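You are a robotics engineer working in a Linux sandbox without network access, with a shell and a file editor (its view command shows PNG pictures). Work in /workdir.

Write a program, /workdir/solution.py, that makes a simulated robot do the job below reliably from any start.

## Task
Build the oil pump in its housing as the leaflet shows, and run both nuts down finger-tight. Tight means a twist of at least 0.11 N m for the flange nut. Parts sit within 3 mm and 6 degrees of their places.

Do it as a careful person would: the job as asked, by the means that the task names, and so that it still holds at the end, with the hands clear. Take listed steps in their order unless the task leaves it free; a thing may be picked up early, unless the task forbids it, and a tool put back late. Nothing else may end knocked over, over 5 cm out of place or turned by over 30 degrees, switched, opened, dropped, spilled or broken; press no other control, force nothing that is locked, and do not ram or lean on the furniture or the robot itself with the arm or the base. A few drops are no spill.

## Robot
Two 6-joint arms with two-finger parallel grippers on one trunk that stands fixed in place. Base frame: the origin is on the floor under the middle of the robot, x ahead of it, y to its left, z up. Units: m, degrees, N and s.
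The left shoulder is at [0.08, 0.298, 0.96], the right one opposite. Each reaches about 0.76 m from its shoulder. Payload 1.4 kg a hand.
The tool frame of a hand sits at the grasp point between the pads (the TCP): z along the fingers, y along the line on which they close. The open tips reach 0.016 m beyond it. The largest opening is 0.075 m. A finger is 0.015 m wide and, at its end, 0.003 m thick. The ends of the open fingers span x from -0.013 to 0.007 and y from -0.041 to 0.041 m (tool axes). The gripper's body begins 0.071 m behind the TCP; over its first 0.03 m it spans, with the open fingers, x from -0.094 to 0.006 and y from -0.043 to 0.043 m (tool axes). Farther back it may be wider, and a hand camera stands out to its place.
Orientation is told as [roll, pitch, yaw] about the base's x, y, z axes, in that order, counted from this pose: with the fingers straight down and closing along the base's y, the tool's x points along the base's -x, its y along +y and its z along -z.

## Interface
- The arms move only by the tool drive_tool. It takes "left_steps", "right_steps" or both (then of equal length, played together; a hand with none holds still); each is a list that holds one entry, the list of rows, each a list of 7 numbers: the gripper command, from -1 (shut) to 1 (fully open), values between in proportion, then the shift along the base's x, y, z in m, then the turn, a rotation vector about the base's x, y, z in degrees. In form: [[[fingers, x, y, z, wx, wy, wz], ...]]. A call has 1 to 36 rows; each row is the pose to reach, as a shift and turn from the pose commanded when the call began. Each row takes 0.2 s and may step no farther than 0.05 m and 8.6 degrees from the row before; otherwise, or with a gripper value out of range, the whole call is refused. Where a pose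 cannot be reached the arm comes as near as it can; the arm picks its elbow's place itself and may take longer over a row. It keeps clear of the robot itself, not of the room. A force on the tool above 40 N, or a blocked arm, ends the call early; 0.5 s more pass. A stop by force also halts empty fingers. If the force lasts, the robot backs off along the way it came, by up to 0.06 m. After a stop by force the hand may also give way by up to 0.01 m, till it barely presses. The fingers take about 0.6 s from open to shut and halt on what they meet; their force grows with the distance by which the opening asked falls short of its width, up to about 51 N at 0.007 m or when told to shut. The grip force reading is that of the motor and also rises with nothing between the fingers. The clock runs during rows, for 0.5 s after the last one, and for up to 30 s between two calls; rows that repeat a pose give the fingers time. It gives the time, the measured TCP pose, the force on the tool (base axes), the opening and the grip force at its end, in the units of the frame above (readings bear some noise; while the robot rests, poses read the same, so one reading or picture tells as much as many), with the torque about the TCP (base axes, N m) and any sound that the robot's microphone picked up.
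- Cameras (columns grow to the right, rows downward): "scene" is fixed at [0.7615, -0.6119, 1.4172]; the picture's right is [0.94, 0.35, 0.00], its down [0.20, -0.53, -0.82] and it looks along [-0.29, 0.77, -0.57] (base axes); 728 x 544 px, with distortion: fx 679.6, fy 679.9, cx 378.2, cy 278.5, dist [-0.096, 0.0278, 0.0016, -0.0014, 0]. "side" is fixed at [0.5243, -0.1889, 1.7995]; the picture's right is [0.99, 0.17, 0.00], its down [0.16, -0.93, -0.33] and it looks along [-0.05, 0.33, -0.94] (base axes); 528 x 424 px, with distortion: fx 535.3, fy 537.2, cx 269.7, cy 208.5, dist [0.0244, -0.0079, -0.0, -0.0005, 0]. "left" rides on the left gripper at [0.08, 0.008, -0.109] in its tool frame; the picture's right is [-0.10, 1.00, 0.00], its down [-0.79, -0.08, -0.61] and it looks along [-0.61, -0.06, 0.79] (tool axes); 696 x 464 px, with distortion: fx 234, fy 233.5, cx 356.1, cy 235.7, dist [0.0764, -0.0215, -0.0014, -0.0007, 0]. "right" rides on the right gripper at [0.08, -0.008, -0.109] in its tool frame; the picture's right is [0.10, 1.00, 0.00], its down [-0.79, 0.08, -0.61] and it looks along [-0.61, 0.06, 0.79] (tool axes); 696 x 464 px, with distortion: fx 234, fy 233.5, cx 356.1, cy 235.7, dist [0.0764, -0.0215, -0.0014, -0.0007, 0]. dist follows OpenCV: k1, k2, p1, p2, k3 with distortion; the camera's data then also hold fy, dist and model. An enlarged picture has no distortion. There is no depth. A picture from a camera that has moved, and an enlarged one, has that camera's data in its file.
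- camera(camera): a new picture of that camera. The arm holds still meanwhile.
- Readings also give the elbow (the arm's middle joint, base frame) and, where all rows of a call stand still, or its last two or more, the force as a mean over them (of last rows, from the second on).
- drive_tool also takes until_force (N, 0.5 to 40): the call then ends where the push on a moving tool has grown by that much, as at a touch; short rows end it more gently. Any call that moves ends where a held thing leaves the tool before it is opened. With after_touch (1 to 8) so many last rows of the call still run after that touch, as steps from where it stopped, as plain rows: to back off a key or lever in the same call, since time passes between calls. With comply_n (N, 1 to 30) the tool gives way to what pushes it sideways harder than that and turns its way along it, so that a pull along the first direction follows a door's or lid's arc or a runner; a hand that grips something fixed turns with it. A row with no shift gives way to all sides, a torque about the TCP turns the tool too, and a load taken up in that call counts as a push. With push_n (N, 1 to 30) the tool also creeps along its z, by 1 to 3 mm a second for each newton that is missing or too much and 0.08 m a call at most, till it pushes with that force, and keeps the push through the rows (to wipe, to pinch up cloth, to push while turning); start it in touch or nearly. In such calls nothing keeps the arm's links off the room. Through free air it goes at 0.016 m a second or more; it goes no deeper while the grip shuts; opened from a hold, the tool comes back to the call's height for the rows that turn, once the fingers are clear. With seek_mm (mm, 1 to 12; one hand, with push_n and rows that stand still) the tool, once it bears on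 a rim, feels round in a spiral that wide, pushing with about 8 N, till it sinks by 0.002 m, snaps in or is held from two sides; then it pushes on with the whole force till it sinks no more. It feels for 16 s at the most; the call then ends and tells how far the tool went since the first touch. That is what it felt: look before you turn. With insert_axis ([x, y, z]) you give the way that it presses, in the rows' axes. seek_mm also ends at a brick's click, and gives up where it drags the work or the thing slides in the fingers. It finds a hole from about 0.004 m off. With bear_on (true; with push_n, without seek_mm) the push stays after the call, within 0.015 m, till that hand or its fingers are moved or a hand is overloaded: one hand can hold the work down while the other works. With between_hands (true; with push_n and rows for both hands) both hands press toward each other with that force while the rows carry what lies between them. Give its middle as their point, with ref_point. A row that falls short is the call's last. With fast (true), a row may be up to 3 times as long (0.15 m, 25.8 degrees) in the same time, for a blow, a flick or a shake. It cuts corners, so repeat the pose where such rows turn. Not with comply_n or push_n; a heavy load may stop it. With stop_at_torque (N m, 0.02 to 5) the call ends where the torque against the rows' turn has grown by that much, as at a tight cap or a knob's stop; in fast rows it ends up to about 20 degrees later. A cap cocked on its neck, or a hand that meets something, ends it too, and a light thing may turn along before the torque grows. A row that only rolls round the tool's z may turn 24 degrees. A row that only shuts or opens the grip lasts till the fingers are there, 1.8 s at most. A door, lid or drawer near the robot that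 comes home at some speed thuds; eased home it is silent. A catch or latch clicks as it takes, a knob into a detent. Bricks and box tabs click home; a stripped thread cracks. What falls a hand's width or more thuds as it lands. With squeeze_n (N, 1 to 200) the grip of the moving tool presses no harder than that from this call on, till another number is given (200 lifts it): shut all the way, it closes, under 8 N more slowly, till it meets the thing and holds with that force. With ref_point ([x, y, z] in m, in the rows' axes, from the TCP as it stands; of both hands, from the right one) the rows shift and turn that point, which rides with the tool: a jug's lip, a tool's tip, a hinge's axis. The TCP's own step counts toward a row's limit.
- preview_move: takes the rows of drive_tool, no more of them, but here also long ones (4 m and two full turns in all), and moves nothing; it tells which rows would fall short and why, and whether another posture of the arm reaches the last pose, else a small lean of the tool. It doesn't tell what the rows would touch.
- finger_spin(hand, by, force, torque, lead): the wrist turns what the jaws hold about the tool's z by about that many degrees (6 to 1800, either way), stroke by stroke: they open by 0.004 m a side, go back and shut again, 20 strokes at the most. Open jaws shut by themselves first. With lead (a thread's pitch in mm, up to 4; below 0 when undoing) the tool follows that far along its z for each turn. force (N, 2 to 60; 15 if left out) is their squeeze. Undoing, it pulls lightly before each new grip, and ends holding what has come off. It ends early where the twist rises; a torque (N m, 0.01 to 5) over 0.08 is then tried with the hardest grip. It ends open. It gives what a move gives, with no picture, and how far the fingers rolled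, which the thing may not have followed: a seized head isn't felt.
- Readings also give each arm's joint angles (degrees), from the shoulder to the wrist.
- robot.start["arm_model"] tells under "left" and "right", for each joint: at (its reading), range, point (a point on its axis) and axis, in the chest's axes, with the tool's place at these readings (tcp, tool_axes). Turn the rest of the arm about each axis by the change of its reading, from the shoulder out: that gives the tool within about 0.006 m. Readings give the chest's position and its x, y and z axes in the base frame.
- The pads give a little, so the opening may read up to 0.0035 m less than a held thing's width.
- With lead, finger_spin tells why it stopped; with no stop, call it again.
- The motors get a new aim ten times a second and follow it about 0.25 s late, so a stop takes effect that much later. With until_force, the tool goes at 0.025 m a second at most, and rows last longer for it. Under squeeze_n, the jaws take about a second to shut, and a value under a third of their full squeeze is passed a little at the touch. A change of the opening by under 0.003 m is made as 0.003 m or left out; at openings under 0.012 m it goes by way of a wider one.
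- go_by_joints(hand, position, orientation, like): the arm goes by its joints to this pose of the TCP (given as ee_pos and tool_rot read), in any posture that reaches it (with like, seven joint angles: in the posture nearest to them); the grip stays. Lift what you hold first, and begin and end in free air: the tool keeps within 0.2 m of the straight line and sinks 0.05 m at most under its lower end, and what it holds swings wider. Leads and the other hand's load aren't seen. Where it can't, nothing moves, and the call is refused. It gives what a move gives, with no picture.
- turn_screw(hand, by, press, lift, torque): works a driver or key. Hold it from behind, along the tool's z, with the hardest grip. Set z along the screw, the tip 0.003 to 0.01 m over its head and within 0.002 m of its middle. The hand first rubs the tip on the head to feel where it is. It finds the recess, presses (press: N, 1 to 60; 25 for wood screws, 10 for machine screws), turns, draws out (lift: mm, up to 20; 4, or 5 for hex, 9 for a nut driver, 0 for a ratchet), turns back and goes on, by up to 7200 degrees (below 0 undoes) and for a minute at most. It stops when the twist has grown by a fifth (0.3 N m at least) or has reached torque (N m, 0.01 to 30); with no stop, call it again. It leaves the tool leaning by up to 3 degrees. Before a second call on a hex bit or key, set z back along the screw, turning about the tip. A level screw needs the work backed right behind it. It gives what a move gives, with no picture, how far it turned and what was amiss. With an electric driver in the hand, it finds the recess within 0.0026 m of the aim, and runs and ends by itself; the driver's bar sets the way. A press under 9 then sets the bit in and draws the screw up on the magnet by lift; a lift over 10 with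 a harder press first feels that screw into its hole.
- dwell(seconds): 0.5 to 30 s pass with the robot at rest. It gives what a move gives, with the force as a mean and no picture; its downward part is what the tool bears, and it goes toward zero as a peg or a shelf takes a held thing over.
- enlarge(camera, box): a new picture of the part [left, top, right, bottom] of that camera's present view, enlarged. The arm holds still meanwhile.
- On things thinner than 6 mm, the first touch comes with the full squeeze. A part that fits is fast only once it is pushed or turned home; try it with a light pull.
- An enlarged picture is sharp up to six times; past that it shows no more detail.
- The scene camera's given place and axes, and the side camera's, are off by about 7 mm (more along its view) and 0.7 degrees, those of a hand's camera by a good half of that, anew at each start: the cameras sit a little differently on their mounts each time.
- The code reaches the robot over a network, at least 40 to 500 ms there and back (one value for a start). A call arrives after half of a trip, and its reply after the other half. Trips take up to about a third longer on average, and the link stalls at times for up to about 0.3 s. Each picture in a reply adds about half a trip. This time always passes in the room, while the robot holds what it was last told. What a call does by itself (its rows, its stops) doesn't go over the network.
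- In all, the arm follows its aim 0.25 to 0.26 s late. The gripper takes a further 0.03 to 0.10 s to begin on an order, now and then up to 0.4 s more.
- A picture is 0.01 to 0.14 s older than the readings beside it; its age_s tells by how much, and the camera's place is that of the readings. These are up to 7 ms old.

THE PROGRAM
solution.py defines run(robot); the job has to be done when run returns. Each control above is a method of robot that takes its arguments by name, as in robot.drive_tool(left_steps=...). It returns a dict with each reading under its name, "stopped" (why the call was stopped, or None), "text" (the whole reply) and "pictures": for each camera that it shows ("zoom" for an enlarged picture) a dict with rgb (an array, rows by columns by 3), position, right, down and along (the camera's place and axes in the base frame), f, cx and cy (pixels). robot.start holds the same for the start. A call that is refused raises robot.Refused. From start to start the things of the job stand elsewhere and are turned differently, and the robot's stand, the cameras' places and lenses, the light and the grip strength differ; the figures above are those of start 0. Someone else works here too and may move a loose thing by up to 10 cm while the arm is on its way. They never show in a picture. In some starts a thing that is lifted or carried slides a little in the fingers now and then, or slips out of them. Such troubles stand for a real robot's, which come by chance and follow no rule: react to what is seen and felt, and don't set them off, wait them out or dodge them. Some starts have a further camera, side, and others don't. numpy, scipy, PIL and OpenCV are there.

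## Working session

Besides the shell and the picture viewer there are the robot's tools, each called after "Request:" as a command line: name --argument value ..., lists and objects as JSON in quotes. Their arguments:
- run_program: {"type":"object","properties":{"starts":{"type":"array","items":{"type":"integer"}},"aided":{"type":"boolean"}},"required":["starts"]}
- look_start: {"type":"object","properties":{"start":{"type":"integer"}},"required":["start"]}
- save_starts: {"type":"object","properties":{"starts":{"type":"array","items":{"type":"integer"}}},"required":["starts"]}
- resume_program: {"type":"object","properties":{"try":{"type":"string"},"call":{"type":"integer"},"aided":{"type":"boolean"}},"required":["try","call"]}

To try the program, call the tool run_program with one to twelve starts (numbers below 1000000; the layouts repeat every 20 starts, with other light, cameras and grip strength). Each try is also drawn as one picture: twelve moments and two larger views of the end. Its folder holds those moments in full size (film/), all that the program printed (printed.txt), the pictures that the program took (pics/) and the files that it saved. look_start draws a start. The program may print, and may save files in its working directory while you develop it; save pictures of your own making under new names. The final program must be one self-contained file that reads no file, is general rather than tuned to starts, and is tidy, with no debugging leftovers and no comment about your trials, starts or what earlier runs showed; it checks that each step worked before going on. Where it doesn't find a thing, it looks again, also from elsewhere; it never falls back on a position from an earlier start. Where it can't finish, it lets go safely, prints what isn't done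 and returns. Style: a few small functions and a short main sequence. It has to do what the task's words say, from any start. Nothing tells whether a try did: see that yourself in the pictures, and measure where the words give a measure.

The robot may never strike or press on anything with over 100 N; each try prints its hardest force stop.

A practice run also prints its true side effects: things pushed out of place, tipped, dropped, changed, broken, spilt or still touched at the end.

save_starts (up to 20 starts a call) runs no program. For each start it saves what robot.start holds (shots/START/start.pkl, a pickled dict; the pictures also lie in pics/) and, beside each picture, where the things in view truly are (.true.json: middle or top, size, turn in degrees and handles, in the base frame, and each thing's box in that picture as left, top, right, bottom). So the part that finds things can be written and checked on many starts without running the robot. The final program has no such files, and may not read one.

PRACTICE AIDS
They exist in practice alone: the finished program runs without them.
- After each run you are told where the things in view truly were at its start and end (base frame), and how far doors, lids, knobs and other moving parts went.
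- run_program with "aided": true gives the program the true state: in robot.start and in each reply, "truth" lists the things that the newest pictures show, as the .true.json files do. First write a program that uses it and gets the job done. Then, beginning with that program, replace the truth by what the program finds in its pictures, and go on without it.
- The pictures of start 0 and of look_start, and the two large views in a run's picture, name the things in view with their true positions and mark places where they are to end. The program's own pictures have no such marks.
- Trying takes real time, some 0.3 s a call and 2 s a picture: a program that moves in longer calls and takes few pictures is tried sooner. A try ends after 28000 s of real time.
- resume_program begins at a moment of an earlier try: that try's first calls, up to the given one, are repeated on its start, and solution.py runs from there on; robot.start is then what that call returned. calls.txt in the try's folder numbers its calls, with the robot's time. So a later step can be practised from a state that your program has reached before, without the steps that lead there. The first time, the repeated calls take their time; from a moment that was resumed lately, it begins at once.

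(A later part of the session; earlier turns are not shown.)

```bash
cd /workdir; cat src/e_*.py src/f_*.py src/g_*.py src/h_*.py
```

```text
# ---------------------------------------------------------------- the bench

class FixedCamera:
    def __init__(self, robot, name):
        self.name, self.lens = name, View(robot.start['pictures'][name])
        self.camera, self.camera_cov, self.known = self.lens.pose, spread(12, 12, 0.6, 0.6), False

    def correct(self, camera, cov):
        self.camera, self.camera_cov, self.known = camera, cov, True


class Bench:
    """The robot's arms and cameras, and all that is known of the things before them."""

    def __init__(self, robot):
        self.robot = robot
        self.arms = [Arm(robot, name) for name in ('left', 'right')]
        self.cameras = [FixedCamera(robot, name) for name in ('side', 'scene') if name in robot.start['pictures']]
        self.parts, self.holder = pump_parts(), Part('holder', HOLDER, 'wood', 90)
        self.jig = None

    @property
    def viewers(self):
        return self.arms + [camera for camera in self.cameras if camera.known]

    @property
    def loose(self):
        return [part for part in (*self.parts, self.holder) if not part.seated]

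    def other(self, arm):
        return self.arms[arm is self.arms[0]]

    def things(self, without=None):
        known = [(p.body, p.pose) for p in (*self.parts, self.holder) if p is not without] + [(JIG, self.jig)]
        return [thing for thing in known if thing[1] is not None]

    def landmarks(self):
        """What the cameras take their bearings on, in the jig's frame."""
        return [(JIG, SAME)] + [(p.body, inv(self.jig) @ p.pose) for p in self.parts if p.seated and p.body is COVER]

    def obstacles(self, without=None):
        """Points on all known things, on the leaflet behind the jig and over the neighbouring workplace."""
        leaflet = box(np.arange(-0.2, 0.2, 0.01), [LEAFLET], np.arange(0, 0.27, 0.01))
        leaflet[:, Y] += 0.3 * leaflet[:, Z]
        neighbour = box(np.arange(NEIGHBOUR[X], 0.6, 0.01), np.arange(NEIGHBOUR[Y], 0.2, 0.01), [0.01, 0.02, 0.03, 0.045])
        return cKDTree(np.vstack([moved(pose, body.skin) for body, pose in self.things(without)]
                                 + [moved(self.jig, np.vstack([leaflet, neighbour]))]))

    def clearance(self, obstacles, poses, skin):
        """How near a hand comes to anything in each pose; parts far from the fingers count as nearer."""
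        points, margin = moved(poses, skin), 0.03 * np.maximum(norm(skin, axis=1) - 0.04, 0)
        near = obstacles.query(points, distance_upper_bound=0.03)[0] - margin
        return np.minimum(near, 3 * (points[..., Z] - BENCH_HEIGHT - 2 * margin)).min(-1)

    def look(self, viewer, points=None):
        """A new picture from an arm or a fixed camera, enlarged to some points if they are given."""
        if points is None:
            view = View(self.robot.camera(camera=viewer.name)['pictures'][viewer.name])
        else:
            pixels, size = viewer.lens.lens(moved(inv(viewer.camera), points)), viewer.lens.size
            half = np.clip(np.ptp(pixels, axis=0) / 2 + 6, size / 14, size / 2)
            centre = np.clip((pixels.min(0) + pixels.max(0)) / 2, half, size - half)
            corners = np.r_[centre - half, centre + half].astype(int).tolist()
            view = View(self.robot.enlarge(camera=viewer.name, box=corners)['pictures']['zoom'])
        view.pose = viewer.camera
        for arm in self.arms:
            view.hands += placed(arm.tool, hand_blocks(arm.width + arm.holds * MM)[:-1 if arm is viewer else None])
        return view

    def take_bearing(self, viewer, view):
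        """Corrects a view, and the knowledge of its camera, by where the jig shows in it."""
        blockers = [thing for thing in self.things() if thing[0] not in dict(self.landmarks())]
        at_jig = adjoint(shift(*-self.jig[:3, 3]) @ view.pose)
        cov = 4 * at_jig @ viewer.camera_cov @ at_jig.T
        reach = np.clip(3 * np.sqrt(np.trace(cov[:3, :3])), 0.01, 0.08)
        start = shift(*view.slide(placed(self.jig, self.landmarks()), blockers, reach)[1]) @ self.jig
        fit = fit_edges([view], self.landmarks(), start, cov, blockers, (12, 8, 5, 3, 2), self.jig)
        note('bearing', viewer.name, fit.quality, gap(self.jig, fit.pose))  # DEV
        if fit.quality < 0.5:
            snap('nobearing', [view], placed(fit.pose, self.landmarks()), blockers)  # DEV
            return False
        view.pose = self.jig @ inv(fit.pose) @ view.pose
        viewer.correct(view.pose, inv(at_jig) @ fit.cov @ inv(at_jig).T)
        return True

    def look_around(self, *arms):
        """Whole pictures from some arms, which take their bearings on them, and from the fixed cameras."""
        views = [self.look(viewer) for viewer in self.viewers if viewer in (*arms, *self.cameras)]
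        for arm, view in zip(arms, views):
            self.take_bearing(arm, view)
        return views

    def look_at_pump(self, viewers, part):
        """Enlarged views of the housing and of a part near it, from the viewers that get their bearings."""
        region = np.vstack([part.around(5 * MM), moved(self.jig, layers(CASING, PLATE, DECK) * MM)])
        views = [self.look(viewer, region) for viewer in viewers]
        return [view for viewer, view in zip(viewers, views) if self.take_bearing(viewer, view)]

    def refit(self, views, part, cov, reach):
        """Updates a part's pose from some views; False if they don't show it."""
        fit = locate(views, part.things, part.pose, cov, self.things(part), reach)
        note('refit', part.name, np.round(fit.shares, 2), gap(part.pose, fit.pose))  # DEV
        snap('refit ' + part.name, views, placed(fit.pose, part.things), self.things(part))  # DEV
        if fit.quality > 0.45:
            part.pose = fit.pose
        return fit.quality > 0.45


# ---------------------------------------------------------------- getting about

def hand_pose(point, yaw, tilt):
    """The tool at a point, its camera side turned away from `yaw` and its fingers leaning toward it."""
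    return shift(*point) @ turn(Z, yaw) @ turn(Y, -tilt) @ DOWN


def joint_path(arm, start, end):
    way = gap(arm.nominal(start), arm.nominal(end))
    t = np.linspace(0, 1, int(max(norm(way[:3]) / 0.025, abs(end - start).max() / (5 * DEG))) + 4)[1:, None]
    return start + (end - start) * t * t * (3 - 2 * t)


def within_range(angles):
    return np.clip(angles, JOINT_RANGE[0] - 3 * DEG, JOINT_RANGE[1] + 2 * DEG)


def travel(bench, arm, goal):
    """Moves the hand up, across and down to a pose, as high as it takes to clear everything."""
    skin = np.vstack([OPEN_HAND] + ([moved(arm.hold, arm.part.body.skin)] if arm.part else []))[::2]
    start, obstacles = arm.tool, bench.obstacles(arm.part)
    for level in np.arange(0.05 if arm.part else 0.1, 0.3, 0.015) + BENCH_HEIGHT:
        lifted, above = (raised(pose, max(level - pose[Z, 3], 0)) for pose in (start, goal))
        across = joint_path(arm, *within_range(arm.model.angles_for(np.array([lifted, above]))))
        if bench.clearance(obstacles, arm.model.frames((across, 0))[6], skin).min() > 18 * MM:
            break
    up, down = (within_range(arm.model.angles_for(pose_path(a, b, 9 * MM))) if abs(a - b).max() > MM else []
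                for a, b in ((start, lifted), (above, goal)))
    arm.follow(np.array([*up, *across, *down]))
    note('travel', arm.name, level, gap(arm.tool, goal))  # DEV


def home_pose(arm):
    """Clear of the work, with the hand's camera overlooking it."""
    return hand_pose((0.3, 0.49 * arm.sign, 1.0), 5 * DEG * arm.sign, 18 * DEG)


def go_home(bench, *arms):
    for arm in arms:
        if norm(gap(arm.tool, home_pose(arm))[:3]) > 0.03:
            travel(bench, arm, home_pose(arm))
            arm.set_jaws(OPEN)
            arm.take_over()


def viewpoint(arm, target, aside, slant, distance):
    """The tool pose from which the hand's camera sees a point clear of its own fingers; angles in degrees."""
    yaw = heading(target - arm.shoulder[:3, 3]) + aside * DEG * arm.sign
    eye = hand_pose(target, yaw, slant * DEG) @ shift(z=-distance)
    return hand_pose(eye[:3, 3], yaw, (slant - 20) * DEG) @ shift(*-arm.model.mount[:3, 3])


def face(bench, arm, target, aside, slant, distance):
    """Brings a hand's camera to bear on a point, at more of a slant if the arm is too short."""
    for extra in range(0, 44, 4):
        pose = viewpoint(arm, target, aside, min(slant + extra, 64), distance + extra * 3 * MM)
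        if joint_room(arm.model.angles_for(pose)) > 5 * DEG:
            break
    travel(bench, arm, pose)


def find_fingers(bench, arm):
    """Finds how the camera sits on a hand, from where it sees the fingers."""
    things = [(finger_edges(arm.width), SAME)]
    view = bench.look(arm, moved(arm.tool, box((0, 0.015), (-0.065, 0.065), (-0.04, 0.03))))
    view.pose, view.hands = arm.model.mount, []
    starts = [shift(*view.pose[:3, Z] * depth * MM) for depth in (-8, 0, 8)]
    starts = [shift(*view.slide(placed(start, things), (), 18 * MM)[1]) @ start for start in starts]
    fit = max((fit_edges([view], things, start, spread(4, 4, 0.3, 0.3), prior=SAME) for start in starts),
              key=lambda f: f.quality)
    note('fingers', fit.quality, untwist(fit.pose))  # DEV
    if fit.quality > 0.6:
        arm.model.set_mount(inv(fit.pose) @ arm.model.mount, fit.cov)
    return fit.quality > 0.6


def calibrate(bench, arm):
    """Looks at the fingers, and at the jig from several sides."""
    mounted = False
    for sight in (0, 50, 0.4), (50, 35, 0.3), (0, 25, 0.28), (-50, 35, 0.3), (15, 62, 0.34):
        face(bench, arm, raised(bench.jig, 0.03)[:3, 3], *sight)
        mounted = mounted or find_fingers(bench, arm)
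        bench.take_bearing(arm, bench.look(arm))
    go_home(bench, arm)
    if len(arm.model.sightings) < 3 or not mounted:
        raise Trouble(f'the {arm.name} camera could not be calibrated')


# ---------------------------------------------------------------- finding things

GRID_STEP = 3 * MM


def grid(xs, ys):
    return np.stack(np.meshgrid(np.arange(*xs, GRID_STEP), np.arange(*ys, GRID_STEP), [0.0]), -1)[:, :, 0]


def votes(seen, colour):
    """From the colours seen by some views: near 1 where they agree on this one, near -1 where on the bare bench."""
    seen = np.array(seen)
    return ((seen == colour).sum(0) - (seen == 'bench').sum(0)) / ((seen != '').sum(0) + 0.5)


def spots_of(floor, score, size):
    """The points of a grid where blobs of about some size have their middles, the strongest first."""
    score = ndimage.gaussian_filter(score.clip(0), size / GRID_STEP)
    peaks = (score == ndimage.maximum_filter(score, int(4 * size / GRID_STEP))) & (score > 0.07)
    note('spots', np.sort(score[peaks])[::-1][:8].round(2).tolist())  # DEV
    return floor[peaks][np.argsort(-score[peaks])]


def recognise(bench, views, body, guesses):
    """How well the views show a body near any of some poses, and where."""
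    things, blockers, reach = [(body, SAME)], bench.things(), min(0.8 * body.radius + 5 * MM, 0.06)
    ranked = sorted(guesses, key=lambda pose: -sum(view.slide([(body, pose)], blockers, reach)[0] for view in views))
    fits = max(([locate([view], things, pose, spread(20, 0.5, 1, 8), blockers, reach) for view in views]
                for pose in ranked[:3]), key=lambda fits: sum(fit.quality for fit in fits))
    note('recognise', round(body.radius * 1e3), [round(f.quality, 2) for f in fits], [(f.pose[:3, 3] * 1e3).round().tolist() for f in fits])  # DEV
    snap(f'recognise {round(body.radius * 1e3)}', views, [(body, max(fits, key=lambda fit: fit.quality).pose)], blockers)  # DEV
    pose = max(fits, key=lambda fit: fit.quality).pose
    weights = [fit.quality ** 8 * view.leverage(pose)[:2, :2] + 1e-9 * np.eye(2) for fit, view in zip(fits, views)]
    middle = np.linalg.solve(sum(weights), sum(weight @ fit.pose[:2, 3] for weight, fit in zip(weights, fits)))
    return np.mean([fit.quality for fit in fits]), shift(*middle - pose[:2, 3]) @ pose


def find_jig(bench):
    """Finds the housing by its navy plate, with the arms drawn aside if they hide it."""
    floor = grid((0.2, 0.9), (-0.6, 0.6)) + (0, 0, BENCH_HEIGHT)
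    for viewers in bench.cameras, bench.cameras + bench.arms:
        for viewer in viewers:
            views = [bench.look(viewer)]
            for spot in spots_of(floor, votes([views[0].colours(floor, ())], 'navy'), 0.045)[:3]:
                quality, pose = recognise(bench, views, JIG, shift(*spot) @ turn(Z, np.arange(0, 360, 9) * DEG))
                if quality > 0.65:
                    bench.jig = shift(*pose[:2, 3], BENCH_HEIGHT) @ turn(Z, heading(pose[:, X]))
                    return
        for arm in bench.arms:
            arm.follow(joint_path(arm, arm.angles, arm.model.angles_for(home_pose(arm))))
    raise Trouble('the pump housing is not to be seen')


def register_cameras(bench):
    for camera in bench.cameras:
        if not camera.known:
            bench.take_bearing(camera, bench.look(camera, moved(bench.jig, JIG.skin * 1.3)))


def forget_moved(bench, views):
    """Forgets the places of loose things where the views show the bare bench; True if there are any."""
    places = {part: moved(part.pose, 0.7 * part.body.skin + 0.3 * part.body.middle)
              for part in bench.loose if part.pose is not None}
    for part, core in places.items():
        note('vote', part.name, votes([view.colours(core, bench.things(part)) for view in views], part.colour).mean())  # DEV
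        if votes([view.colours(core, bench.things(part)) for view in views], part.colour).mean() < -0.05:
            part.pose = None
    return any(part.pose is None for part in places)


def name_spot(bench, views, spot, parts):
    """Looks closely at a spot with the two cameras that see it best; the part that is there gets its pose."""
    middle, size = spot + (0, 0, 8 * MM), 1.5 * max(part.body.radius for part in parts) + 0.01
    patch = middle + box(*[np.linspace(-6, 6, 4) * MM] * 3)
    rim = spot + layers(ring(size), 0)
    merit = [np.mean(view.colours(patch, bench.things()) == parts[0].colour) * view.pixels_per_metre(shift(*spot))
             * np.isin(view.colours(rim, ()), ('bench', 'navy')).mean() for view in views]
    close = [bench.look(bench.viewers[i], middle + box((-size, size), (-size, size), (0, size)))
             for i in np.argsort(merit)[-2:] if merit[i] > 0]
    if close:
        kinds = {p.body: p for p in sorted(parts, key=lambda p: -norm(seat_pose(bench, p)[:3, 3] - spot))}
        quality, pose, part = max(((*recognise(bench, close, body, sum(part.rests(spot, 12), [])), part)
                                   for body, part in kinds.items()), key=lambda found: found[0])
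        if quality > 0.55:
            part.pose = pose


def find_missing(bench, views):
    """Examines the spots that have the colour of a missing thing and are not explained by a known one."""
    places = grid((-0.48, 0.45), (-0.36, LEAFLET))
    floor = moved(bench.jig, places)
    floor[..., Z] += np.max([body.heights(moved(inv(at), floor)) for body, at in bench.things() if body in (JIG, HOLDER)], 0)
    seen = [view.colours(floor + (0, 0, 10 * MM), [(JIG, bench.jig)]) for view in views]
    ours = (places[..., X] < NEIGHBOUR[X]) | (places[..., Y] < NEIGHBOUR[Y])
    for colour in 'wood', 'grey', 'blue', 'yellow':
        kin, looks = [part for part in (*bench.parts, bench.holder) if part.colour == colour], 0
        score = votes(seen, colour) * ours * ((colour != 'grey') | (floor[..., Z] < BENCH_HEIGHT + 20 * MM))
        for spot in spots_of(floor, score, 0.35 * min(part.body.radius for part in kin)):
            missing = [part for part in kin if part.pose is None]
            if missing and looks < 10 and not any(part.covers(spot) for part in kin if part not in missing):
                name_spot(bench, views, spot, missing)
                looks += 1


def survey(bench, wanted):
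    """Checks that the loose things are where they were, and looks for those that are not, also from nearer by."""
    for ahead in None, 0.42, 0.6:
        for arm in bench.arms if ahead else ():
            face(bench, arm, np.array([ahead, 0.2 * arm.sign, BENCH_HEIGHT]), -20, 30, 0.36)
        register_cameras(bench)
        views = bench.look_around(*bench.arms)
        forget_moved(bench, views)
        find_missing(bench, views)
        snap('survey', views, bench.things())  # DEV
        audit(bench)  # DEV
        if all(part.pose is not None for part in bench.loose):
            break
    go_home(bench, *bench.arms)
    if wanted.pose is None:
        raise Trouble(f'the {wanted.name} is not to be seen')


# ---------------------------------------------------------------- choosing grips

SPINS = np.arange(0, 360, 6)
TILTS = np.arange(-42, 67, 6)
JAW_GAP = 12 * MM


def grips_on(part):
    """All tool poses on a part, by spin about its axis and by tilt of the fingers."""
    leaning = turn(Y, -TILTS * DEG) @ DOWN
    tips = moved(leaning, box(FINGER[0, 1:3], [0], FINGER[0, :1]) * MM)
    leaning[:, X, 3], leaning[:, Z, 3] = 4.6 * MM - tips[..., X].max(1), -tips[..., Z].min(1)
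    return shift(*np.r_[part.axis, part.tips] * MM) @ turn(Z, SPINS * DEG)[:, None] @ leaning


def grip_costs(bench, part, pose, obstacles, fine=False):
    """How awkward each grip is for each arm, with the part at a pose; `fine` work wants a well bent elbow."""
    tools = pose @ grips_on(part)
    angles, higher = np.array([[arm.model.angles_for(raised(tools, up)) for arm in bench.arms] for up in (0, 0.035)])
    room = np.minimum(joint_room(angles), joint_room(higher))
    usable = (room > 0).any(0) & (abs(tools[..., Z, Y]) < 0.3) & (tools[..., Z, Z] < -0.3)
    clear = np.zeros(usable.shape)
    clear[usable] = bench.clearance(obstacles, tools[usable], hand_skin(part.width * MM + JAW_GAP))
    cost = (3 * np.exp(-room / (6 * DEG)) + (1 + 3 * fine) * np.exp((JOINT_RANGE[0, 2] - angles[..., 2]) / (25 * DEG))
            + (angles[..., 5] / (70 * DEG)) ** 2 + ((TILTS - 22) / 25) ** 2 + 30 * np.exp(-clear / (2.5 * MM))
            + (tools[..., Z, Y] / 0.1) ** 2)
    return np.where((room > 0) & (clear > 1 * MM), cost, np.inf)


def seat_pose(bench, part, height=None):
    x, y, z = part.seat
    return bench.jig @ shift(x * MM, y * MM, (z if height is None else height) * MM)


def turned_stations(bench, part, pose, obstacles, step, fine=False):
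    """(pose, grip costs) of an upright part, turned in steps of some degrees about the axis of its grips."""
    costs, axis = grip_costs(bench, part, pose, obstacles, fine), shift(*np.multiply(part.axis, MM))
    return [(pose @ axis @ turn(Z, yaw * DEG) @ inv(axis), np.roll(costs, -yaw // 6, axis=1)) for yaw in range(0, 360, step)]


def free_spots(bench, part, obstacles):
    """A few places apart from each other where a part can be set down, the most central first."""
    spots, chosen = box(np.arange(0.32, 0.6, 0.02), np.arange(-0.3, 0.31, 0.02), [BENCH_HEIGHT]), []
    for spot in sorted(spots, key=lambda spot: norm(spot[:2] - (0.36, 0))):
        if obstacles.query(spot)[0] > part.body.radius + 0.03 and all(norm(spot - other) > 0.11 for other in chosen):
            chosen.append(spot)
    return chosen[:7]


def layovers(bench, part, obstacles):
    """Stations on the bench where a part can be taken anew: standing, or lying as it does now but turned."""
    stations = []
    for spot in free_spots(bench, part, obstacles):
        stations += turned_stations(bench, part, shift(*spot), obstacles, 12)
        for yaw in SPINS[::5] if part.pose[Z, Z] < 0.5 else ():
            pose = shift(*spot[:2]) @ turn(Z, yaw * DEG) @ shift(*-part.pose[:2, 3]) @ part.pose
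            pose = raised(pose, BENCH_HEIGHT - moved(pose, part.body.skin)[:, Z].min())
            stations.append((pose, grip_costs(bench, part, pose, obstacles)))
    return stations


def plan_move(bench, part):
    """The first leg of the easiest way to the seat: the arm, its grip, the goal and whether that is the seat."""
    obstacles = bench.obstacles(part)
    off_flats = 1.0 * ((SPINS % 60 != 30) & (part.body is NUT))[:, None]
    take = grip_costs(bench, part, part.pose, obstacles) + off_flats
    goals = seats = turned_stations(bench, part, seat_pose(bench, part, part.release + 6), obstacles,
                                    part.period if part.period > 60 else 6, fine=True)
    if min((take + costs).min() for _, costs in seats) > 8:
        stops = layovers(bench, part, obstacles)
        for _ in range(2):
            onward = np.min([costs for _, costs in goals], axis=0) + off_flats
            goals = seats + [(pose, costs + (costs + onward).min() + 2) for pose, costs in stops]
    totals = np.array([take + costs for _, costs in goals])
    goal, arm, spin, tilt = np.unravel_index(totals.argmin(), totals.shape)
    note('plan', part.name, totals.min(), bench.arms[arm].name, SPINS[spin], TILTS[tilt], goal < len(seats), goals[goal][0][:3, 3])  # DEV
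    if totals.min() == np.inf:
        raise Trouble(f'the {part.name} cannot be gripped where it is')
    return bench.arms[arm], grips_on(part)[spin, tilt], goals[goal][0], goal < len(seats)
```

```bash
cd /workdir; cat src/i_*.py src/j_*.py src/k_*.py; cat dev/harness.py dev/build.py dev/replay.py dev/chk.py
```

```text
# ---------------------------------------------------------------- taking and placing

def look_closely(bench, arm, part, reach):
    if not bench.refit([bench.look(arm, part.around(reach))], part, spread(2, 1, 0.5, 6), reach):
        part.pose = None
        raise Trouble(f'the {part.name} is not where it was')


def pick(bench, arm, part, grip):
    above = moved(part.pose, part.body.skin)[:, Z].max() - (part.pose @ grip)[Z, 3] + 28 * MM
    arm.opening = part.width * MM + JAW_GAP
    travel(bench, arm, raised(part.pose @ grip, above))
    if forget_moved(bench, bench.look_around(arm)):
        raise Trouble('something has been moved')
    look_closely(bench, arm, part, 12 * MM)
    arm.settle(raised(part.pose @ grip, above), across=1.2, up=4, tilt=1.5)
    arm.glide(raised(part.pose @ grip, 1 * MM), free=False)
    look_closely(bench, arm, part, 5 * MM)
    arm.settle(part.pose @ grip)
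    note('at grip', gap(arm.tool, part.pose @ grip))  # DEV
    if norm(gap(arm.tool, part.pose @ grip)[:3]) > 3 * MM:
        raise Trouble(f'the fingers do not get round the {part.name}')
    hold = inv(arm.tool) @ part.pose
    arm.set_jaws(0)
    note('shut', arm.width, gap(arm.tool, part.pose @ grip))  # DEV
    if abs(arm.width / MM - part.width) > 3.5:
        arm.set_jaws(part.width * MM + JAW_GAP)
        raise Trouble(f'the grip missed the {part.name}')
    arm.part, arm.hold = part, hold
    arm.glide(raised(arm.tool, 15 * MM))


def let_go(arm):
    arm.set_jaws(arm.width + 10 * MM)
    arm.part = None
    arm.glide(raised(arm.tool, 0.04))


def watch(bench, arm, pose):
    """Brings the free hand's camera to where it best sees the held part at a pose, well clear of the other arm."""
    watcher, tool, target = bench.other(arm), pose @ inv(arm.hold), pose[:3, 3]
    blockers = placed(tool, hand_blocks(arm.width)) + bench.things(arm.part)
    limbs, obstacles = cKDTree(arm.skeleton(arm.angles)), bench.obstacles()

    def merit(lookout):
        angles, eye = watcher.model.angles_for(lookout), (lookout @ watcher.model.mount)[:3, 3]
        body = watcher.skeleton(angles)
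        free = joint_room(angles) > 5 * DEG and limbs.query(body)[0].min() > 0.12 and obstacles.query(body)[0].min() > 0.05
        crossing = norm(np.cross(unit(eye - target), unit(arm.camera[:3, 3] - target)))
        return free * crossing * in_sight(moved(pose, arm.part.body.skin[::3]), eye, blockers).mean()

    lookouts = [viewpoint(watcher, target, *sight) for sight in box(range(-45, 46, 15), (42, 52, 62), [0.38])]
    travel(bench, watcher, max([home_pose(watcher), *lookouts], key=merit))


def measure_held(bench, arm):
    """Finds how the part sits in the hand, with both hands' cameras."""
    part = arm.part
    part.pose = arm.tool @ arm.hold
    views = bench.look_at_pump(bench.arms, part)
    part.pose = arm.tool @ arm.hold
    if not (arm.holds and bench.refit(views, part, spread(1.5, 1.5, 2, 2), 8 * MM)):
        raise Trouble(f'the {part.name} is not seen in the hand')
    arm.hold = inv(arm.tool) @ part.pose


def line_up(bench, arm, gate):
    """Brings the held part to hover just over a pose."""
    arm.glide(raised(gate, 4 * MM) @ inv(arm.hold))
    for _ in range(5):
        arm.settle(raised(gate, 2.5 * MM), arm.hold, across=0.4, up=1.2, tilt=0.6)
        measure_held(bench, arm)
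        miss = gap(arm.part.pose, gate)
        note('hover', miss)  # DEV
        if norm(miss[:2]) < 0.6 * MM and norm(miss[3:]) < 1.5 * DEG:
            break


def lower(arm, goal):
    """Leads the held part down to a pose in short steps, with a wiggle if it catches; False if it stays caught."""
    def lead_to(height, angle=0):
        arm.glide(raised(goal, height) @ turn(Z, angle * DEG) @ inv(arm.hold), 2 * MM, free=False)
        note('down', height, angle, gap(arm.tool @ arm.hold, goal), arm.reply[arm.name + '_wrist_force'])  # DEV
        return gap(goal, arm.tool @ arm.hold)[Z]

    for height in np.arange(0, gap(goal, arm.tool @ arm.hold)[Z] - 2 * MM, 4 * MM)[::-1]:
        if lead_to(height) > height + (3.2 if height == 0 else 6) * MM:
            wiggles = (0, 2, -2, 0) if arm.part.period > 60 else (0, -8, -16)
            if all(lead_to(height - 2 * MM, angle) > height + 3.2 * MM for angle in wiggles):
                return False
    return True


def insert(bench, arm, goal):
    """Leads the held part through each of its gates and lets it go; `goal` tells how it is to be turned."""
    part, yaw = arm.part, turn(Z, heading((inv(bench.jig) @ goal)[:, X]))
    travel(bench, arm, seat_pose(bench, part, part.gates[0] + 16) @ yaw @ inv(arm.hold))
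    watch(bench, arm, seat_pose(bench, part, part.gates[0]) @ yaw)
    measure_held(bench, arm)
    if part.period <= 60:
        yaw = turn(Z, heading((inv(bench.jig) @ part.pose)[:, X]))
    for gate, depth in zip(part.gates, [*np.subtract(part.gates[:-1], 8), part.release]):
        for _ in range(5):
            line_up(bench, arm, seat_pose(bench, part, gate) @ yaw)
            if lower(arm, seat_pose(bench, part, depth) @ yaw):
                break
        else:
            raise Trouble(f'the {part.name} does not go in')
    let_go(arm)
    part.pose = seat_pose(bench, part) @ turn(Z, heading((inv(bench.jig) @ arm.tool @ arm.hold)[:, X]))


def set_down(bench, arm, goal):
    """Puts the held part on the bench, to be looked for afresh."""
    part = arm.part
    travel(bench, arm, raised(goal, 18 * MM) @ inv(arm.hold))
    part.pose = arm.tool @ arm.hold
    if bench.refit([bench.look(arm, part.around(10 * MM))], part, spread(1.5, 1.5, 2, 2), 10 * MM):
        arm.hold = inv(arm.tool) @ part.pose
    arm.settle(raised(goal, 12 * MM), arm.hold, across=1.5, up=4, tilt=1)
    arm.glide(raised(goal, -5 * MM) @ inv(arm.hold), 2 * MM, free=False)
    note('set down', gap(arm.tool @ arm.hold, goal))  # DEV
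    let_go(arm)
    part.pose = None


def check_seated(bench, arm, part):
    """Looks from above whether a part that was let go has come to rest in its seat."""
    seat = part.pose
    for aside in 0, 40, -40:
        face(bench, arm, seat_pose(bench, part, DECK)[:3, 3], aside, 16, 0.26)
        views = bench.look_at_pump(bench.arms, part)
        if bench.refit(views, part, spread(0.7, 4, 2, 6), 10 * MM):
            miss = gap(seat, part.pose)
            return norm(miss[:3]) < 2.5 * MM and norm(miss[3:5]) < 5 * DEG
    part.pose = None
    return False


def bring(bench, part):
    """Takes a part one leg of the way to its seat; True once it is there."""
    survey(bench, part)
    arm, grip, goal, last_leg = plan_move(bench, part)
    origin = part.pose
    try:
        pick(bench, arm, part, grip)
        (insert if last_leg else set_down)(bench, arm, goal)
    finally:
        go_home(bench, bench.other(arm))
        if arm.holds:
            set_down(bench, arm, origin)
    part.seated = last_leg and check_seated(bench, arm, part)
    return part.seated


# ---------------------------------------------------------------- running a nut down

PITCH, NUT_HOME = 1.25, 51.3
TIGHT = 0.42  # N m as read; up to 0.2 of that is the wrist's own friction


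def plan_strokes(bench, nut):
    """The arm, the grip at which a stroke ends, and the longest stroke that pays."""
    costs = grip_costs(bench, nut, seat_pose(bench, nut, NUT_HOME + 5), bench.obstacles(nut), fine=True)
    spans = 60, 120, 180
    totals = np.array([np.mean([np.roll(costs, -i, axis=1) for i in range(-1, span // 6 + 1)], axis=0) + 600 / span
                       for span in spans])
    span, arm, spin, tilt = np.unravel_index(totals.argmin(), totals.shape)
    note('strokes', totals.min(), arm, spans[span], SPINS[spin], TILTS[tilt])  # DEV
    if totals.min() == np.inf:
        raise Trouble(f'there is no room to turn the {nut.name}')
    return bench.arms[arm], grips_on(nut)[spin, tilt], spans[span] * DEG


class Spanner:
    """A hand at work on a nut. Angles count anticlockwise about the stud, from where a stroke ends."""
    OPENING = 28 * MM

    def __init__(self, bench, nut):
        self.bench, self.nut = bench, nut
        self.arm, self.grip, self.span = plan_strokes(bench, nut)

    @property
    def height(self):
        return (self.nut.pose[Z, 3] - BENCH_HEIGHT) / MM

    @property
    def angle(self):
        return wrapped(heading(self.arm.tool[:, Y]) - heading(self.tool_at(self.span / 2)[:, Y])) + self.span / 2

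    def tool_at(self, angle, above=0):
        return seat_pose(self.bench, self.nut, self.height + above) @ turn(Z, angle) @ self.grip

    def flats_near(self, angle):
        return angle + wrapped(heading(self.nut.pose[:, X]) - heading(self.tool_at(angle)[:, Y]), 60 * DEG)

    def swing(self, angle, step=7.5, **options):
        angles = np.linspace(self.angle, angle, int(abs(angle - self.angle) / (step * DEG)) + 2)[1:]
        return self.arm.follow(self.arm.model.angles_for(self.tool_at(angles)), **options)

    def inspect(self):
        return self.bench.refit(self.bench.look_at_pump([self.arm], self.nut), self.nut, spread(0.2, 1, 0.3, 10), 4 * MM)

    def approach(self):
        self.arm.opening = self.OPENING
        travel(self.bench, self.arm, self.tool_at(self.span, 20))
        self.inspect()
        self.arm.settle(self.tool_at(self.span, 16), across=1.5, up=4, tilt=1.5)
        self.arm.glide(self.tool_at(self.span))

    def take_hold(self):
        self.swing(self.flats_near(self.span - 24 * DEG))
        self.inspect()
        self.arm.settle(self.tool_at(self.flats_near(self.angle)), across=1.3, up=1.2, tilt=1.5)
        self.arm.set_jaws(0)
        if abs(self.arm.width / MM - self.nut.width) > 3.5:
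            raise Trouble(f'the grip missed the {self.nut.name}')

    def tighten(self):
        """Leans on the nut a little more at a time; True if it stands up to the full twist."""
        stud, tool = seat_pose(self.bench, self.nut), self.arm.tool
        for extra in range(2, 17, 2):
            angles = self.arm.model.angles_for(np.array([tool, stud @ turn(Z, -extra * DEG) @ inv(stud) @ tool]))
            self.arm.send([angles[1] + self.arm.leads(np.sign(angles[1] - angles[0]))] * 2)
            note('tighten', extra, self.angle / DEG, self.arm.reply[self.arm.name + '_torque'], self.arm.width)  # DEV
            if self.arm.reply[f'{self.arm.name}_torque'][Z] > TIGHT:
                return True
        return False

    def stroke(self):
        """Turns the nut on by one stroke; True once it is tight."""
        self.take_hold()
        start, nearly_home = self.angle, self.height < NUT_HOME + 1
        try:
            return self.swing(0, 3.5 if nearly_home else 7.5, free=False, stop_at_torque=0.15) and self.tighten()
        finally:
            turned = self.angle - start
            note('stroke', self.height, start / DEG, self.angle / DEG, self.arm.width)  # DEV
            self.nut.pose = self.nut.pose @ turn(Z, turned) @ shift(z=PITCH * MM * turned / (2 * np.pi))
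            self.arm.set_jaws(self.OPENING)


def run_down(bench, nut):
    """Runs a nut down its stud; True if it is then tight and lies on the cover."""
    survey(bench, nut)
    spanner = Spanner(bench, nut)
    spanner.approach()
    tight = any(spanner.stroke() for _ in range(25))
    return tight and spanner.inspect() and spanner.height < NUT_HOME + 1


# ---------------------------------------------------------------- the job

def stand_back(bench):
    """Takes both hands home; a part that has dropped out of one is to be looked for again."""
    for arm in bench.arms:
        if arm.part:
            arm.part.pose = None
            let_go(arm)
    go_home(bench, *bench.arms)


def persist(bench, step, part):
    """Repeats a step until it has worked."""
    for _ in range(8):
        try:
            if step(bench, part):
                return
        except (Trouble, bench.robot.Refused) as trouble:
            print(f'{part.name}: {trouble}')
            note('TROUBLE', trouble)  # DEV
        finally:
            stand_back(bench)
    raise Trouble(f'gave up on the {part.name}')


def get_ready(bench):
    for arm in bench.arms:
        arm.take_over()
    find_jig(bench)
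    register_cameras(bench)
    go_home(bench, *bench.arms)
    for arm in bench.arms:
        calibrate(bench, arm)


def run(robot):
    robot = Log(robot)  # DEV
    bench = Bench(robot)
    steps = [('fit', bring, part) for part in bench.parts] + [('tighten', run_down, nut) for nut in bench.parts[-2:]]
    try:
        get_ready(bench)
        while steps:
            persist(bench, *steps[0][1:])
            note('DONE', steps[0][0], steps[0][2].name)  # DEV
            steps.pop(0)
        print('The pump is built and both nuts are tight.')
    except (Trouble, robot.Refused) as trouble:
        print(f'Stopped: {trouble}. Not done:', ', '.join(f'{verb} the {part.name}' for verb, _, part in steps))
import pickle,time,numpy as np,sys,traceback
np.set_printoptions(precision=2,suppress=True,linewidth=200)
class Log:
    def __init__(s,robot):
        s.r=robot; s.start=robot.start; s.Refused=robot.Refused; s.f=open('log.txt','w',buffering=1); s.rec=open('calls.pkl','wb'); s.n=0; s.truth=robot.start.get('truth',[]); s.t=0
        pickle.dump(('start',{},s.strip(robot.start)),s.rec); CUR[0]=s
    def strip(s,r): return {**r,'pictures':{c:{k:v for k,v in p.items() if k!='rgb'} for c,p in r.get('pictures',{}).items()}}
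    def say(s,*a): print(f'[{s.n} {s.t:.0f}]',*a,file=s.f)
    def __getattr__(s,name):
        def call(**k):
            s.n+=1
            try: r=getattr(s.r,name)(**k)
            except s.Refused as e:
                s.say('REFUSED',name,e); pickle.dump((name,k,str(e)),s.rec); raise
            s.t=r.get('time',s.t); pickle.dump((name,k,s.strip(r)),s.rec); s.rec.flush()
            if r.get('truth'): s.truth=r['truth']
            odd=[l for l in r['text'].split('\n') if not l.startswith(('time:','left_','right_','chest ','left joints','right joints'))]
            if (r.get('stopped') or odd) and name not in('camera','enlarge'): s.say('TEXT',name,r.get('stopped'),odd)
            return r
        return call
def mmdeg(g): return g/np.r_[[1e-3]*3,[np.pi/180]*3]
CUR=[None]
def fmt(x):
    if isinstance(x,np.ndarray) and x.shape==(6,): return mmdeg(x)
    if isinstance(x,float): return round(float(x),4)
    return x
def note(*a):
    (CUR[0].say if CUR[0] else print)(*map(fmt,a))
def snap(tag,views,things,blockers=()):
    import os,cv2; from util import show
    if not CUR[0] or not views: return
    os.makedirs('snap',exist_ok=True)
    ims=[cv2.resize(show(v,things,list(blockers)),(696,464)) for v in views]
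    ims=[i[::-1,::-1] if v.size[0]==696 else i for i,v in zip(ims,views)]
    cv2.imwrite(f'snap/{CUR[0].n:04d}_{tag.replace(" ","_")}.jpg',np.hstack(ims)[...,::-1])
NAMES={'outer rotor':'outer rotor','inner rotor':'inner rotor','plunger':'relief plunger','spring':'relief spring','cover':'pump cover','first nut':'flange nut','second nut':'flange nut'}
def audit(b):
    for p in b.loose:
        if p.pose is None: note('  AT',p.name,None); continue
        T=np.linalg.inv(b.jig)@p.pose; c=T@[*((p.body.low+p.body.high)/2e3),1]
        note('  AT',p.name,(c[:3]*1e3).round(1).tolist(),round(np.degrees(np.arctan2(T[1,0],T[0,0])),1),round(np.degrees(np.arccos(min(T[2,2],1))),1))
import glob,sys
src=''.join(open(f).read() for f in sorted(glob.glob('/workdir/src/[a-z]_*.py'))).rstrip()+'\n'
dev=src.replace('\nMM, DEG =','import sys; sys.path.insert(0,"/workdir/dev"); from harness import note, snap, audit, Log\nMM, DEG =',1)
open('/workdir/dev/core.py','w').write(dev)
if 'dev' in sys.argv: open('/workdir/solution.py','w').write(dev)
if 'final' in sys.argv: open('/workdir/solution.py','w').write(''.join(l for l in src.splitlines(True) if not l.rstrip().endswith('# DEV')))
from t4 import *
import core,harness
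class End(Exception): pass
def calls(run):
    f=open(f'/workdir/runs/{run}/calls.pkl','rb'); C=[]
    try:
        while 1: C.append(pickle.load(f))
    except EOFError: return C
class Replay:
    class Refused(Exception): pass
    def __init__(s,run,stop=1e9):
        s.C=calls(run); R=f'/workdir/runs/{run}/pics/'; s.n=0; s.stop=stop
        pics=sorted([f for f in glob.glob(R+'*.png') if '/000_' not in f],key=lambda f:int(f.split('/')[-1].split('_')[0])); s.pics=dict(zip([i for i,c in enumerate(s.C) if c[0] in('camera','enlarge')],pics))
        s.start=s.C[0][2]
        for c,p in s.start['pictures'].items(): p['rgb']=np.array(Image.open(R+f'000_{c}.png').convert('RGB'))
    def reply(s,n):
        r=s.C[n][2]
        return {**r,'pictures':{c:{**p,'rgb':np.array(Image.open(s.pics[n]).convert('RGB'))} for c,p in r['pictures'].items()}}
    def __getattr__(s,name):
        def call(**k):
            s.n+=1
            if s.n>s.stop or s.n>=len(s.C) or s.C[s.n][0]!=name: raise End(s.n)
            return s.reply(s.n)
        return call
from t4 import *
import sys,re,harness
for d in sorted(glob.glob(f'/workdir/runs/{sys.argv[1]}_*')):
    i=int(d.split('start')[1]); J=inv(jigtrue(i)); T=truth(i%20); print(d[-11:],end='')
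    for l in open(d+'/log.txt'):
        m=re.search(r'AT ([a-z ]+) (None|\[.*\])',l)
        if 'gone' in l or 'NOSIDE' in l: print(' <'+l.split('] ')[1].strip()+'>',end='')
        if not m: continue
        n,c=m.group(1),eval(m.group(2))
        if n=='outer rotor': print('\n   ',end='')
        if c is None: print(n[:5],'NONE',end=' | '); continue
        if n=='holder': print(c[:2],end=''); continue
        print(n[:5],min(norm((J@[*t['centre'],1])[:3]*1e3-c) for t in T if t['name']==harness.NAMES[n]).round(1),end=' | ')
    print()
```

```bash
cd /workdir/runs; for s in 20 17 28; do echo == $s; grep -E "spots|recognise|AT|plan|TROUBLE|DONE" 014_start$s/log.txt | head -42 | cut -c1-170; done
```

```text
== 20
[3 2] spots [0.18]
[3 2] recognise 107 [0.85] [[532.0, 209.0, 740.0]]
[43 83] spots [0.76, 0.09]
[45 83] recognise 38 [0.89, 0.91] [[454.0, 344.0, 740.0], [455.0, 344.0, 740.0]]
[45 83] spots [0.89, 0.8, 0.8, 0.8, 0.8, 0.8, 0.8, 0.8]
[47 83] recognise 64 [0.92, 0.94] [[680.0, 16.0, 740.0], [680.0, 16.0, 740.0]]
[47 83] recognise 28 [0.33, 0.19] [[692.0, 18.0, 740.0], [686.0, 9.0, 740.0]]
[47 83] recognise 40 [0.48, 0.29] [[626.0, -3.0, 753.0], [624.0, -14.0, 753.0]]
[48 83] recognise 40 [0.35] [[-11.0, 298.0, 740.0]]
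[48 83] recognise 28 [0.22] [[-7.0, 278.0, 740.0]]
[49 83] recognise 40 [0.39] [[-17.0, 296.0, 740.0]]
[49 83] recognise 28 [0.19] [[-12.0, 270.0, 740.0]]
[50 83] recognise 40 [0.37] [[-15.0, 297.0, 740.0]]
[50 83] recognise 28 [0.22] [[-16.0, 267.0, 740.0]]
[51 83] recognise 40 [0.29] [[-14.0, 297.0, 740.0]]
[51 83] recognise 28 [0.18] [[-14.0, 269.0, 740.0]]
[52 83] recognise 40 [0.39] [[-6.0, 299.0, 740.0]]
[52 83] recognise 28 [0.18] [[-13.0, 269.0, 740.0]]
[53 83] recognise 40 [0.38] [[-6.0, 299.0, 740.0]]
[53 83] recognise 28 [0.17] [[-16.0, 267.0, 740.0]]
[54 83] recognise 40 [0.27] [[-14.0, 256.0, 740.0]]
[54 83] recognise 28 [0.17] [[-17.0, 267.0, 740.0]]
[55 83] recognise 40 [0.22] [[-12.0, 241.0, 753.0]]
[55 83] recognise 28 [0.2] [[-16.0, 267.0, 740.0]]
[56 83] recognise 40 [0.36] [[-67.0, 291.0, 753.0]]
[56 83] recognise 28 [0.21] [[-7.0, 278.0, 740.0]]
[56 83] spots [0.63]
[58 83] recognise 12 [0.91, 0.88] [[387.0, 447.0, 740.0], [388.0, 449.0, 740.0]]
[58 83] spots [0.81, 0.8, 0.74, 0.21, 0.19, 0.19, 0.18, 0.17]
[60 83] recognise 10 [0.29, 0.37] [[376.0, 194.0, 740.0], [369.0, 209.0, 740.0]]
[60 83] recognise 12 [0.93, 0.9] [[370.0, 202.0, 740.0], [370.0, 202.0, 740.0]]
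[62 83] recognise 10 [0.94, 0.97] [[531.0, 104.0, 740.0], [531.0, 104.0, 740.0]]
[64 83] recognise 10 [0.94, 0.96] [[621.0, 157.0, 740.0], [622.0, 157.0, 740.0]]
[64 83]   AT outer rotor None
[64 83]   AT inner rotor None
[64 83]   AT plunger [-109.5, -119.2, 10.3] 46.9 0.1
[64 83]   AT spring [-271.4, 66.9, 11.0] 45.2 0.9
[64 83]   AT cover [241.4, -32.1, 12.0] 90.3 0.1
[64 83]   AT first nut [73.5, -75.2, 5.5] 32.3 0.1
[64 83]   AT second nut [100.1, 26.2, 5.5] 86.7 0.2
[64 83]   AT holder [-149.8, 40.8, 8.3] 90.0 0.3
[70 121] spots [0.69, 0.1]
== 17
[3 2] spots [0.19]
[3 2] recognise 107 [0.8] [[524.0, -34.0, 740.0]]
[43 88] spots [0.75, 0.08]
[45 88] recognise 38 [0.92, 0.93] [[566.0, 116.0, 740.0], [565.0, 116.0, 740.0]]
[45 88] spots [0.87, 0.82, 0.35, 0.3, 0.29, 0.23, 0.18, 0.16]
[47 88] recognise 64 [0.9, 0.97] [[573.0, -165.0, 740.0], [572.0, -166.0, 740.0]]
[47 88] recognise 28 [0.27, 0.24] [[556.0, -164.0, 740.0], [592.0, -133.0, 740.0]]
[47 88] recognise 40 [0.29, 0.27] [[571.0, -166.0, 740.0], [569.0, -161.0, 740.0]]
[49 88] recognise 28 [0.88, 0.91] [[424.0, -34.0, 740.0], [423.0, -35.0, 740.0]]
[49 88] recognise 40 [0.38, 0.32] [[462.0, -35.0, 753.0], [478.0, -60.0, 753.0]]
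[51 88] recognise 40 [0.35, 0.38] [[492.0, 18.0, 761.0], [469.0, 55.0, 761.0]]
[53 88] recognise 40 [0.34, 0.42] [[472.0, -22.0, 761.0], [476.0, -60.0, 761.0]]
[55 88] recognise 40 [0.25, 0.36] [[562.0, -162.0, 761.0], [559.0, -122.0, 761.0]]
[57 88] recognise 40 [0.71, 0.67] [[551.0, -1.0, 761.0], [531.0, 24.0, 761.0]]
[57 88] spots [0.62]
[59 88] recognise 12 [0.67, 0.88] [[578.0, 203.0, 740.0], [576.0, 203.0, 740.0]]
[59 88] spots [0.79, 0.64, 0.61, 0.27, 0.26, 0.25, 0.24, 0.24]
[61 88] recognise 10 [0.36, 0.36] [[493.0, 236.0, 740.0], [492.0, 236.0, 740.0]]
[61 88] recognise 12 [0.9, 0.85] [[494.0, 236.0, 740.0], [492.0, 236.0, 740.0]]
[63 88] recognise 10 [0.92, 0.98] [[347.0, -274.0, 740.0], [349.0, -274.0, 740.0]]
[65 88] recognise 10 [0.98, 0.99] [[440.0, -272.0, 740.0], [438.0, -273.0, 740.0]]
[65 88]   AT outer rotor [1.1, -100.5, 10.0] 130.5 0.3
[65 88]   AT inner rotor [-10.0, 18.5, 20.8] 90.8 90.0
[65 88]   AT plunger [-270.1, -32.5, 10.2] 90.4 0.1
[65 88]   AT spring [-237.5, 50.7, 11.0] 90.6 0.8
[65 88]   AT cover [131.6, 49.1, 12.0] -67.1 0.2
[65 88]   AT first nut [241.0, -174.2, 5.8] 83.5 0.1
[65 88]   AT second nut [239.3, -83.3, 5.5] 121.3 0.2
[65 88]   AT holder [-150.0, 40.7, 8.1] 90.0 0.2
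[65 88] plan outer rotor 1.6237 right 354 30 True [ 0.52 -0.03  0.78]
[103 207] DONE fit outer rotor
[107 207] spots [0.56, 0.08]
[107 207] spots [0.87, 0.82, 0.3, 0.27, 0.19, 0.17, 0.16, 0.15]
[107 207] spots [0.62]
[107 207] spots [0.79, 0.64, 0.62, 0.42, 0.32, 0.24, 0.22, 0.18]
[107 207]   AT inner rotor [-10.0, 18.5, 20.8] 90.8 90.0
[107 207]   AT plunger [-270.1, -32.5, 10.2] 90.4 0.1
[107 207]   AT spring [-237.5, 50.7, 11.0] 90.6 0.8
[107 207]   AT cover [131.6, 49.1, 12.0] -67.1 0.2
[107 207]   AT first nut [241.0, -174.2, 5.8] 83.5 0.1
[107 207]   AT second nut [239.3, -83.3, 5.5] 121.3 0.2
[107 207]   AT holder [-150.0, 40.7, 8.1] 90.0 0.2
== 28
[3 2] spots [0.21, 0.08]
[3 2] recognise 107 [0.76] [[509.0, -34.0, 740.0]]
[43 78] spots [0.79, 0.09]
[45 78] recognise 38 [0.91, 0.89] [[551.0, 116.0, 740.0], [550.0, 116.0, 740.0]]
[45 78] spots [0.8, 0.45, 0.44, 0.38, 0.25, 0.21, 0.2, 0.11]
[47 78] recognise 64 [0.93, 0.89] [[337.0, 20.0, 740.0], [337.0, 21.0, 740.0]]
[47 78] recognise 40 [0.29, 0.35] [[324.0, -5.0, 753.0], [347.0, 8.0, 753.0]]
[47 78] recognise 28 [0.27, 0.32] [[348.0, 30.0, 740.0], [327.0, 46.0, 740.0]]
[48 78] recognise 28 [0.09] [[123.0, -220.0, 740.0]]
[48 78] recognise 40 [0.22] [[90.0, -220.0, 753.0]]
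[50 78] recognise 40 [0.35, 0.29] [[310.0, 143.0, 753.0], [316.0, 149.0, 753.0]]
[50 78] recognise 28 [0.93, 0.87] [[348.0, 137.0, 740.0], [349.0, 137.0, 740.0]]
[52 78] recognise 40 [0.21, 0.36] [[481.0, 32.0, 761.0], [454.0, 55.0, 761.0]]
[54 78] recognise 40 [0.4, 0.33] [[456.0, -17.0, 761.0], [461.0, -16.0, 761.0]]
[56 78] recognise 40 [0.41, 0.25] [[466.0, -63.0, 761.0], [465.0, -108.0, 761.0]]
[58 78] recognise 40 [0.26, 0.27] [[438.0, -105.0, 761.0], [474.0, -113.0, 761.0]]
[60 78] recognise 40 [0.26, 0.4] [[439.0, -109.0, 762.0], [452.0, -49.0, 762.0]]
[62 78] recognise 40 [0.65, 0.58] [[536.0, 16.0, 761.0], [536.0, -15.0, 761.0]]
[62 78] spots [0.58]
[64 78] recognise 12 [0.92, 0.86] [[592.0, 18.0, 740.0], [591.0, 19.0, 740.0]]
[64 78] spots [0.8, 0.79, 0.68, 0.39, 0.27, 0.26, 0.24, 0.23]
[66 78] recognise 10 [0.98, 0.98] [[444.0, -36.0, 740.0], [443.0, -38.0, 740.0]]
[66 78] recognise 12 [0.36, 0.38] [[437.0, -47.0, 740.0], [441.0, -29.0, 740.0]]
[68 78] recognise 10 [0.38, 0.38] [[502.0, 133.0, 740.0], [491.0, 144.0, 740.0]]
[68 78] recognise 12 [0.87, 0.89] [[494.0, 143.0, 740.0], [492.0, 142.0, 740.0]]
[70 78] recognise 10 [0.96, 0.99] [[630.0, -161.0, 740.0], [630.0, -161.0, 740.0]]
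[70 78]   AT outer rotor [-170.2, -161.5, 9.9] 127.8 0.2
[70 78]   AT inner rotor [-6.8, 22.2, 20.8] 85.5 90.0
[70 78]   AT plunger [-176.7, -17.2, 10.2] 90.2 0.2
[70 78]   AT spring [-52.5, 81.9, 11.0] 90.6 0.7
[70 78]   AT cover [-53.4, -172.5, 12.1] 40.4 0.2
[70 78]   AT first nut [126.4, 121.3, 5.5] 112.7 0.1
[70 78]   AT second nut [3.0, -66.4, 5.5] 146.9 0.3
[70 78]   AT holder [-150.3, 40.7, 8.3] 89.9 0.2
[70 78] plan outer rotor 1.8939 right 36 30 True [ 0.51 -0.03  0.78]
[126 196] DONE fit outer rotor
[130 196] spots [0.64]
[130 196] spots [0.8, 0.55, 0.38, 0.24, 0.22, 0.13, 0.11, 0.1]
[130 196] spots [0.6]
[130 196] spots [0.82, 0.8, 0.68, 0.3, 0.23, 0.22, 0.2, 0.11]
[130 196]   AT inner rotor [-6.8, 22.2, 20.8] 85.5 90.0
[130 196]   AT plunger [-176.7, -17.2, 10.2] 90.2 0.2
```

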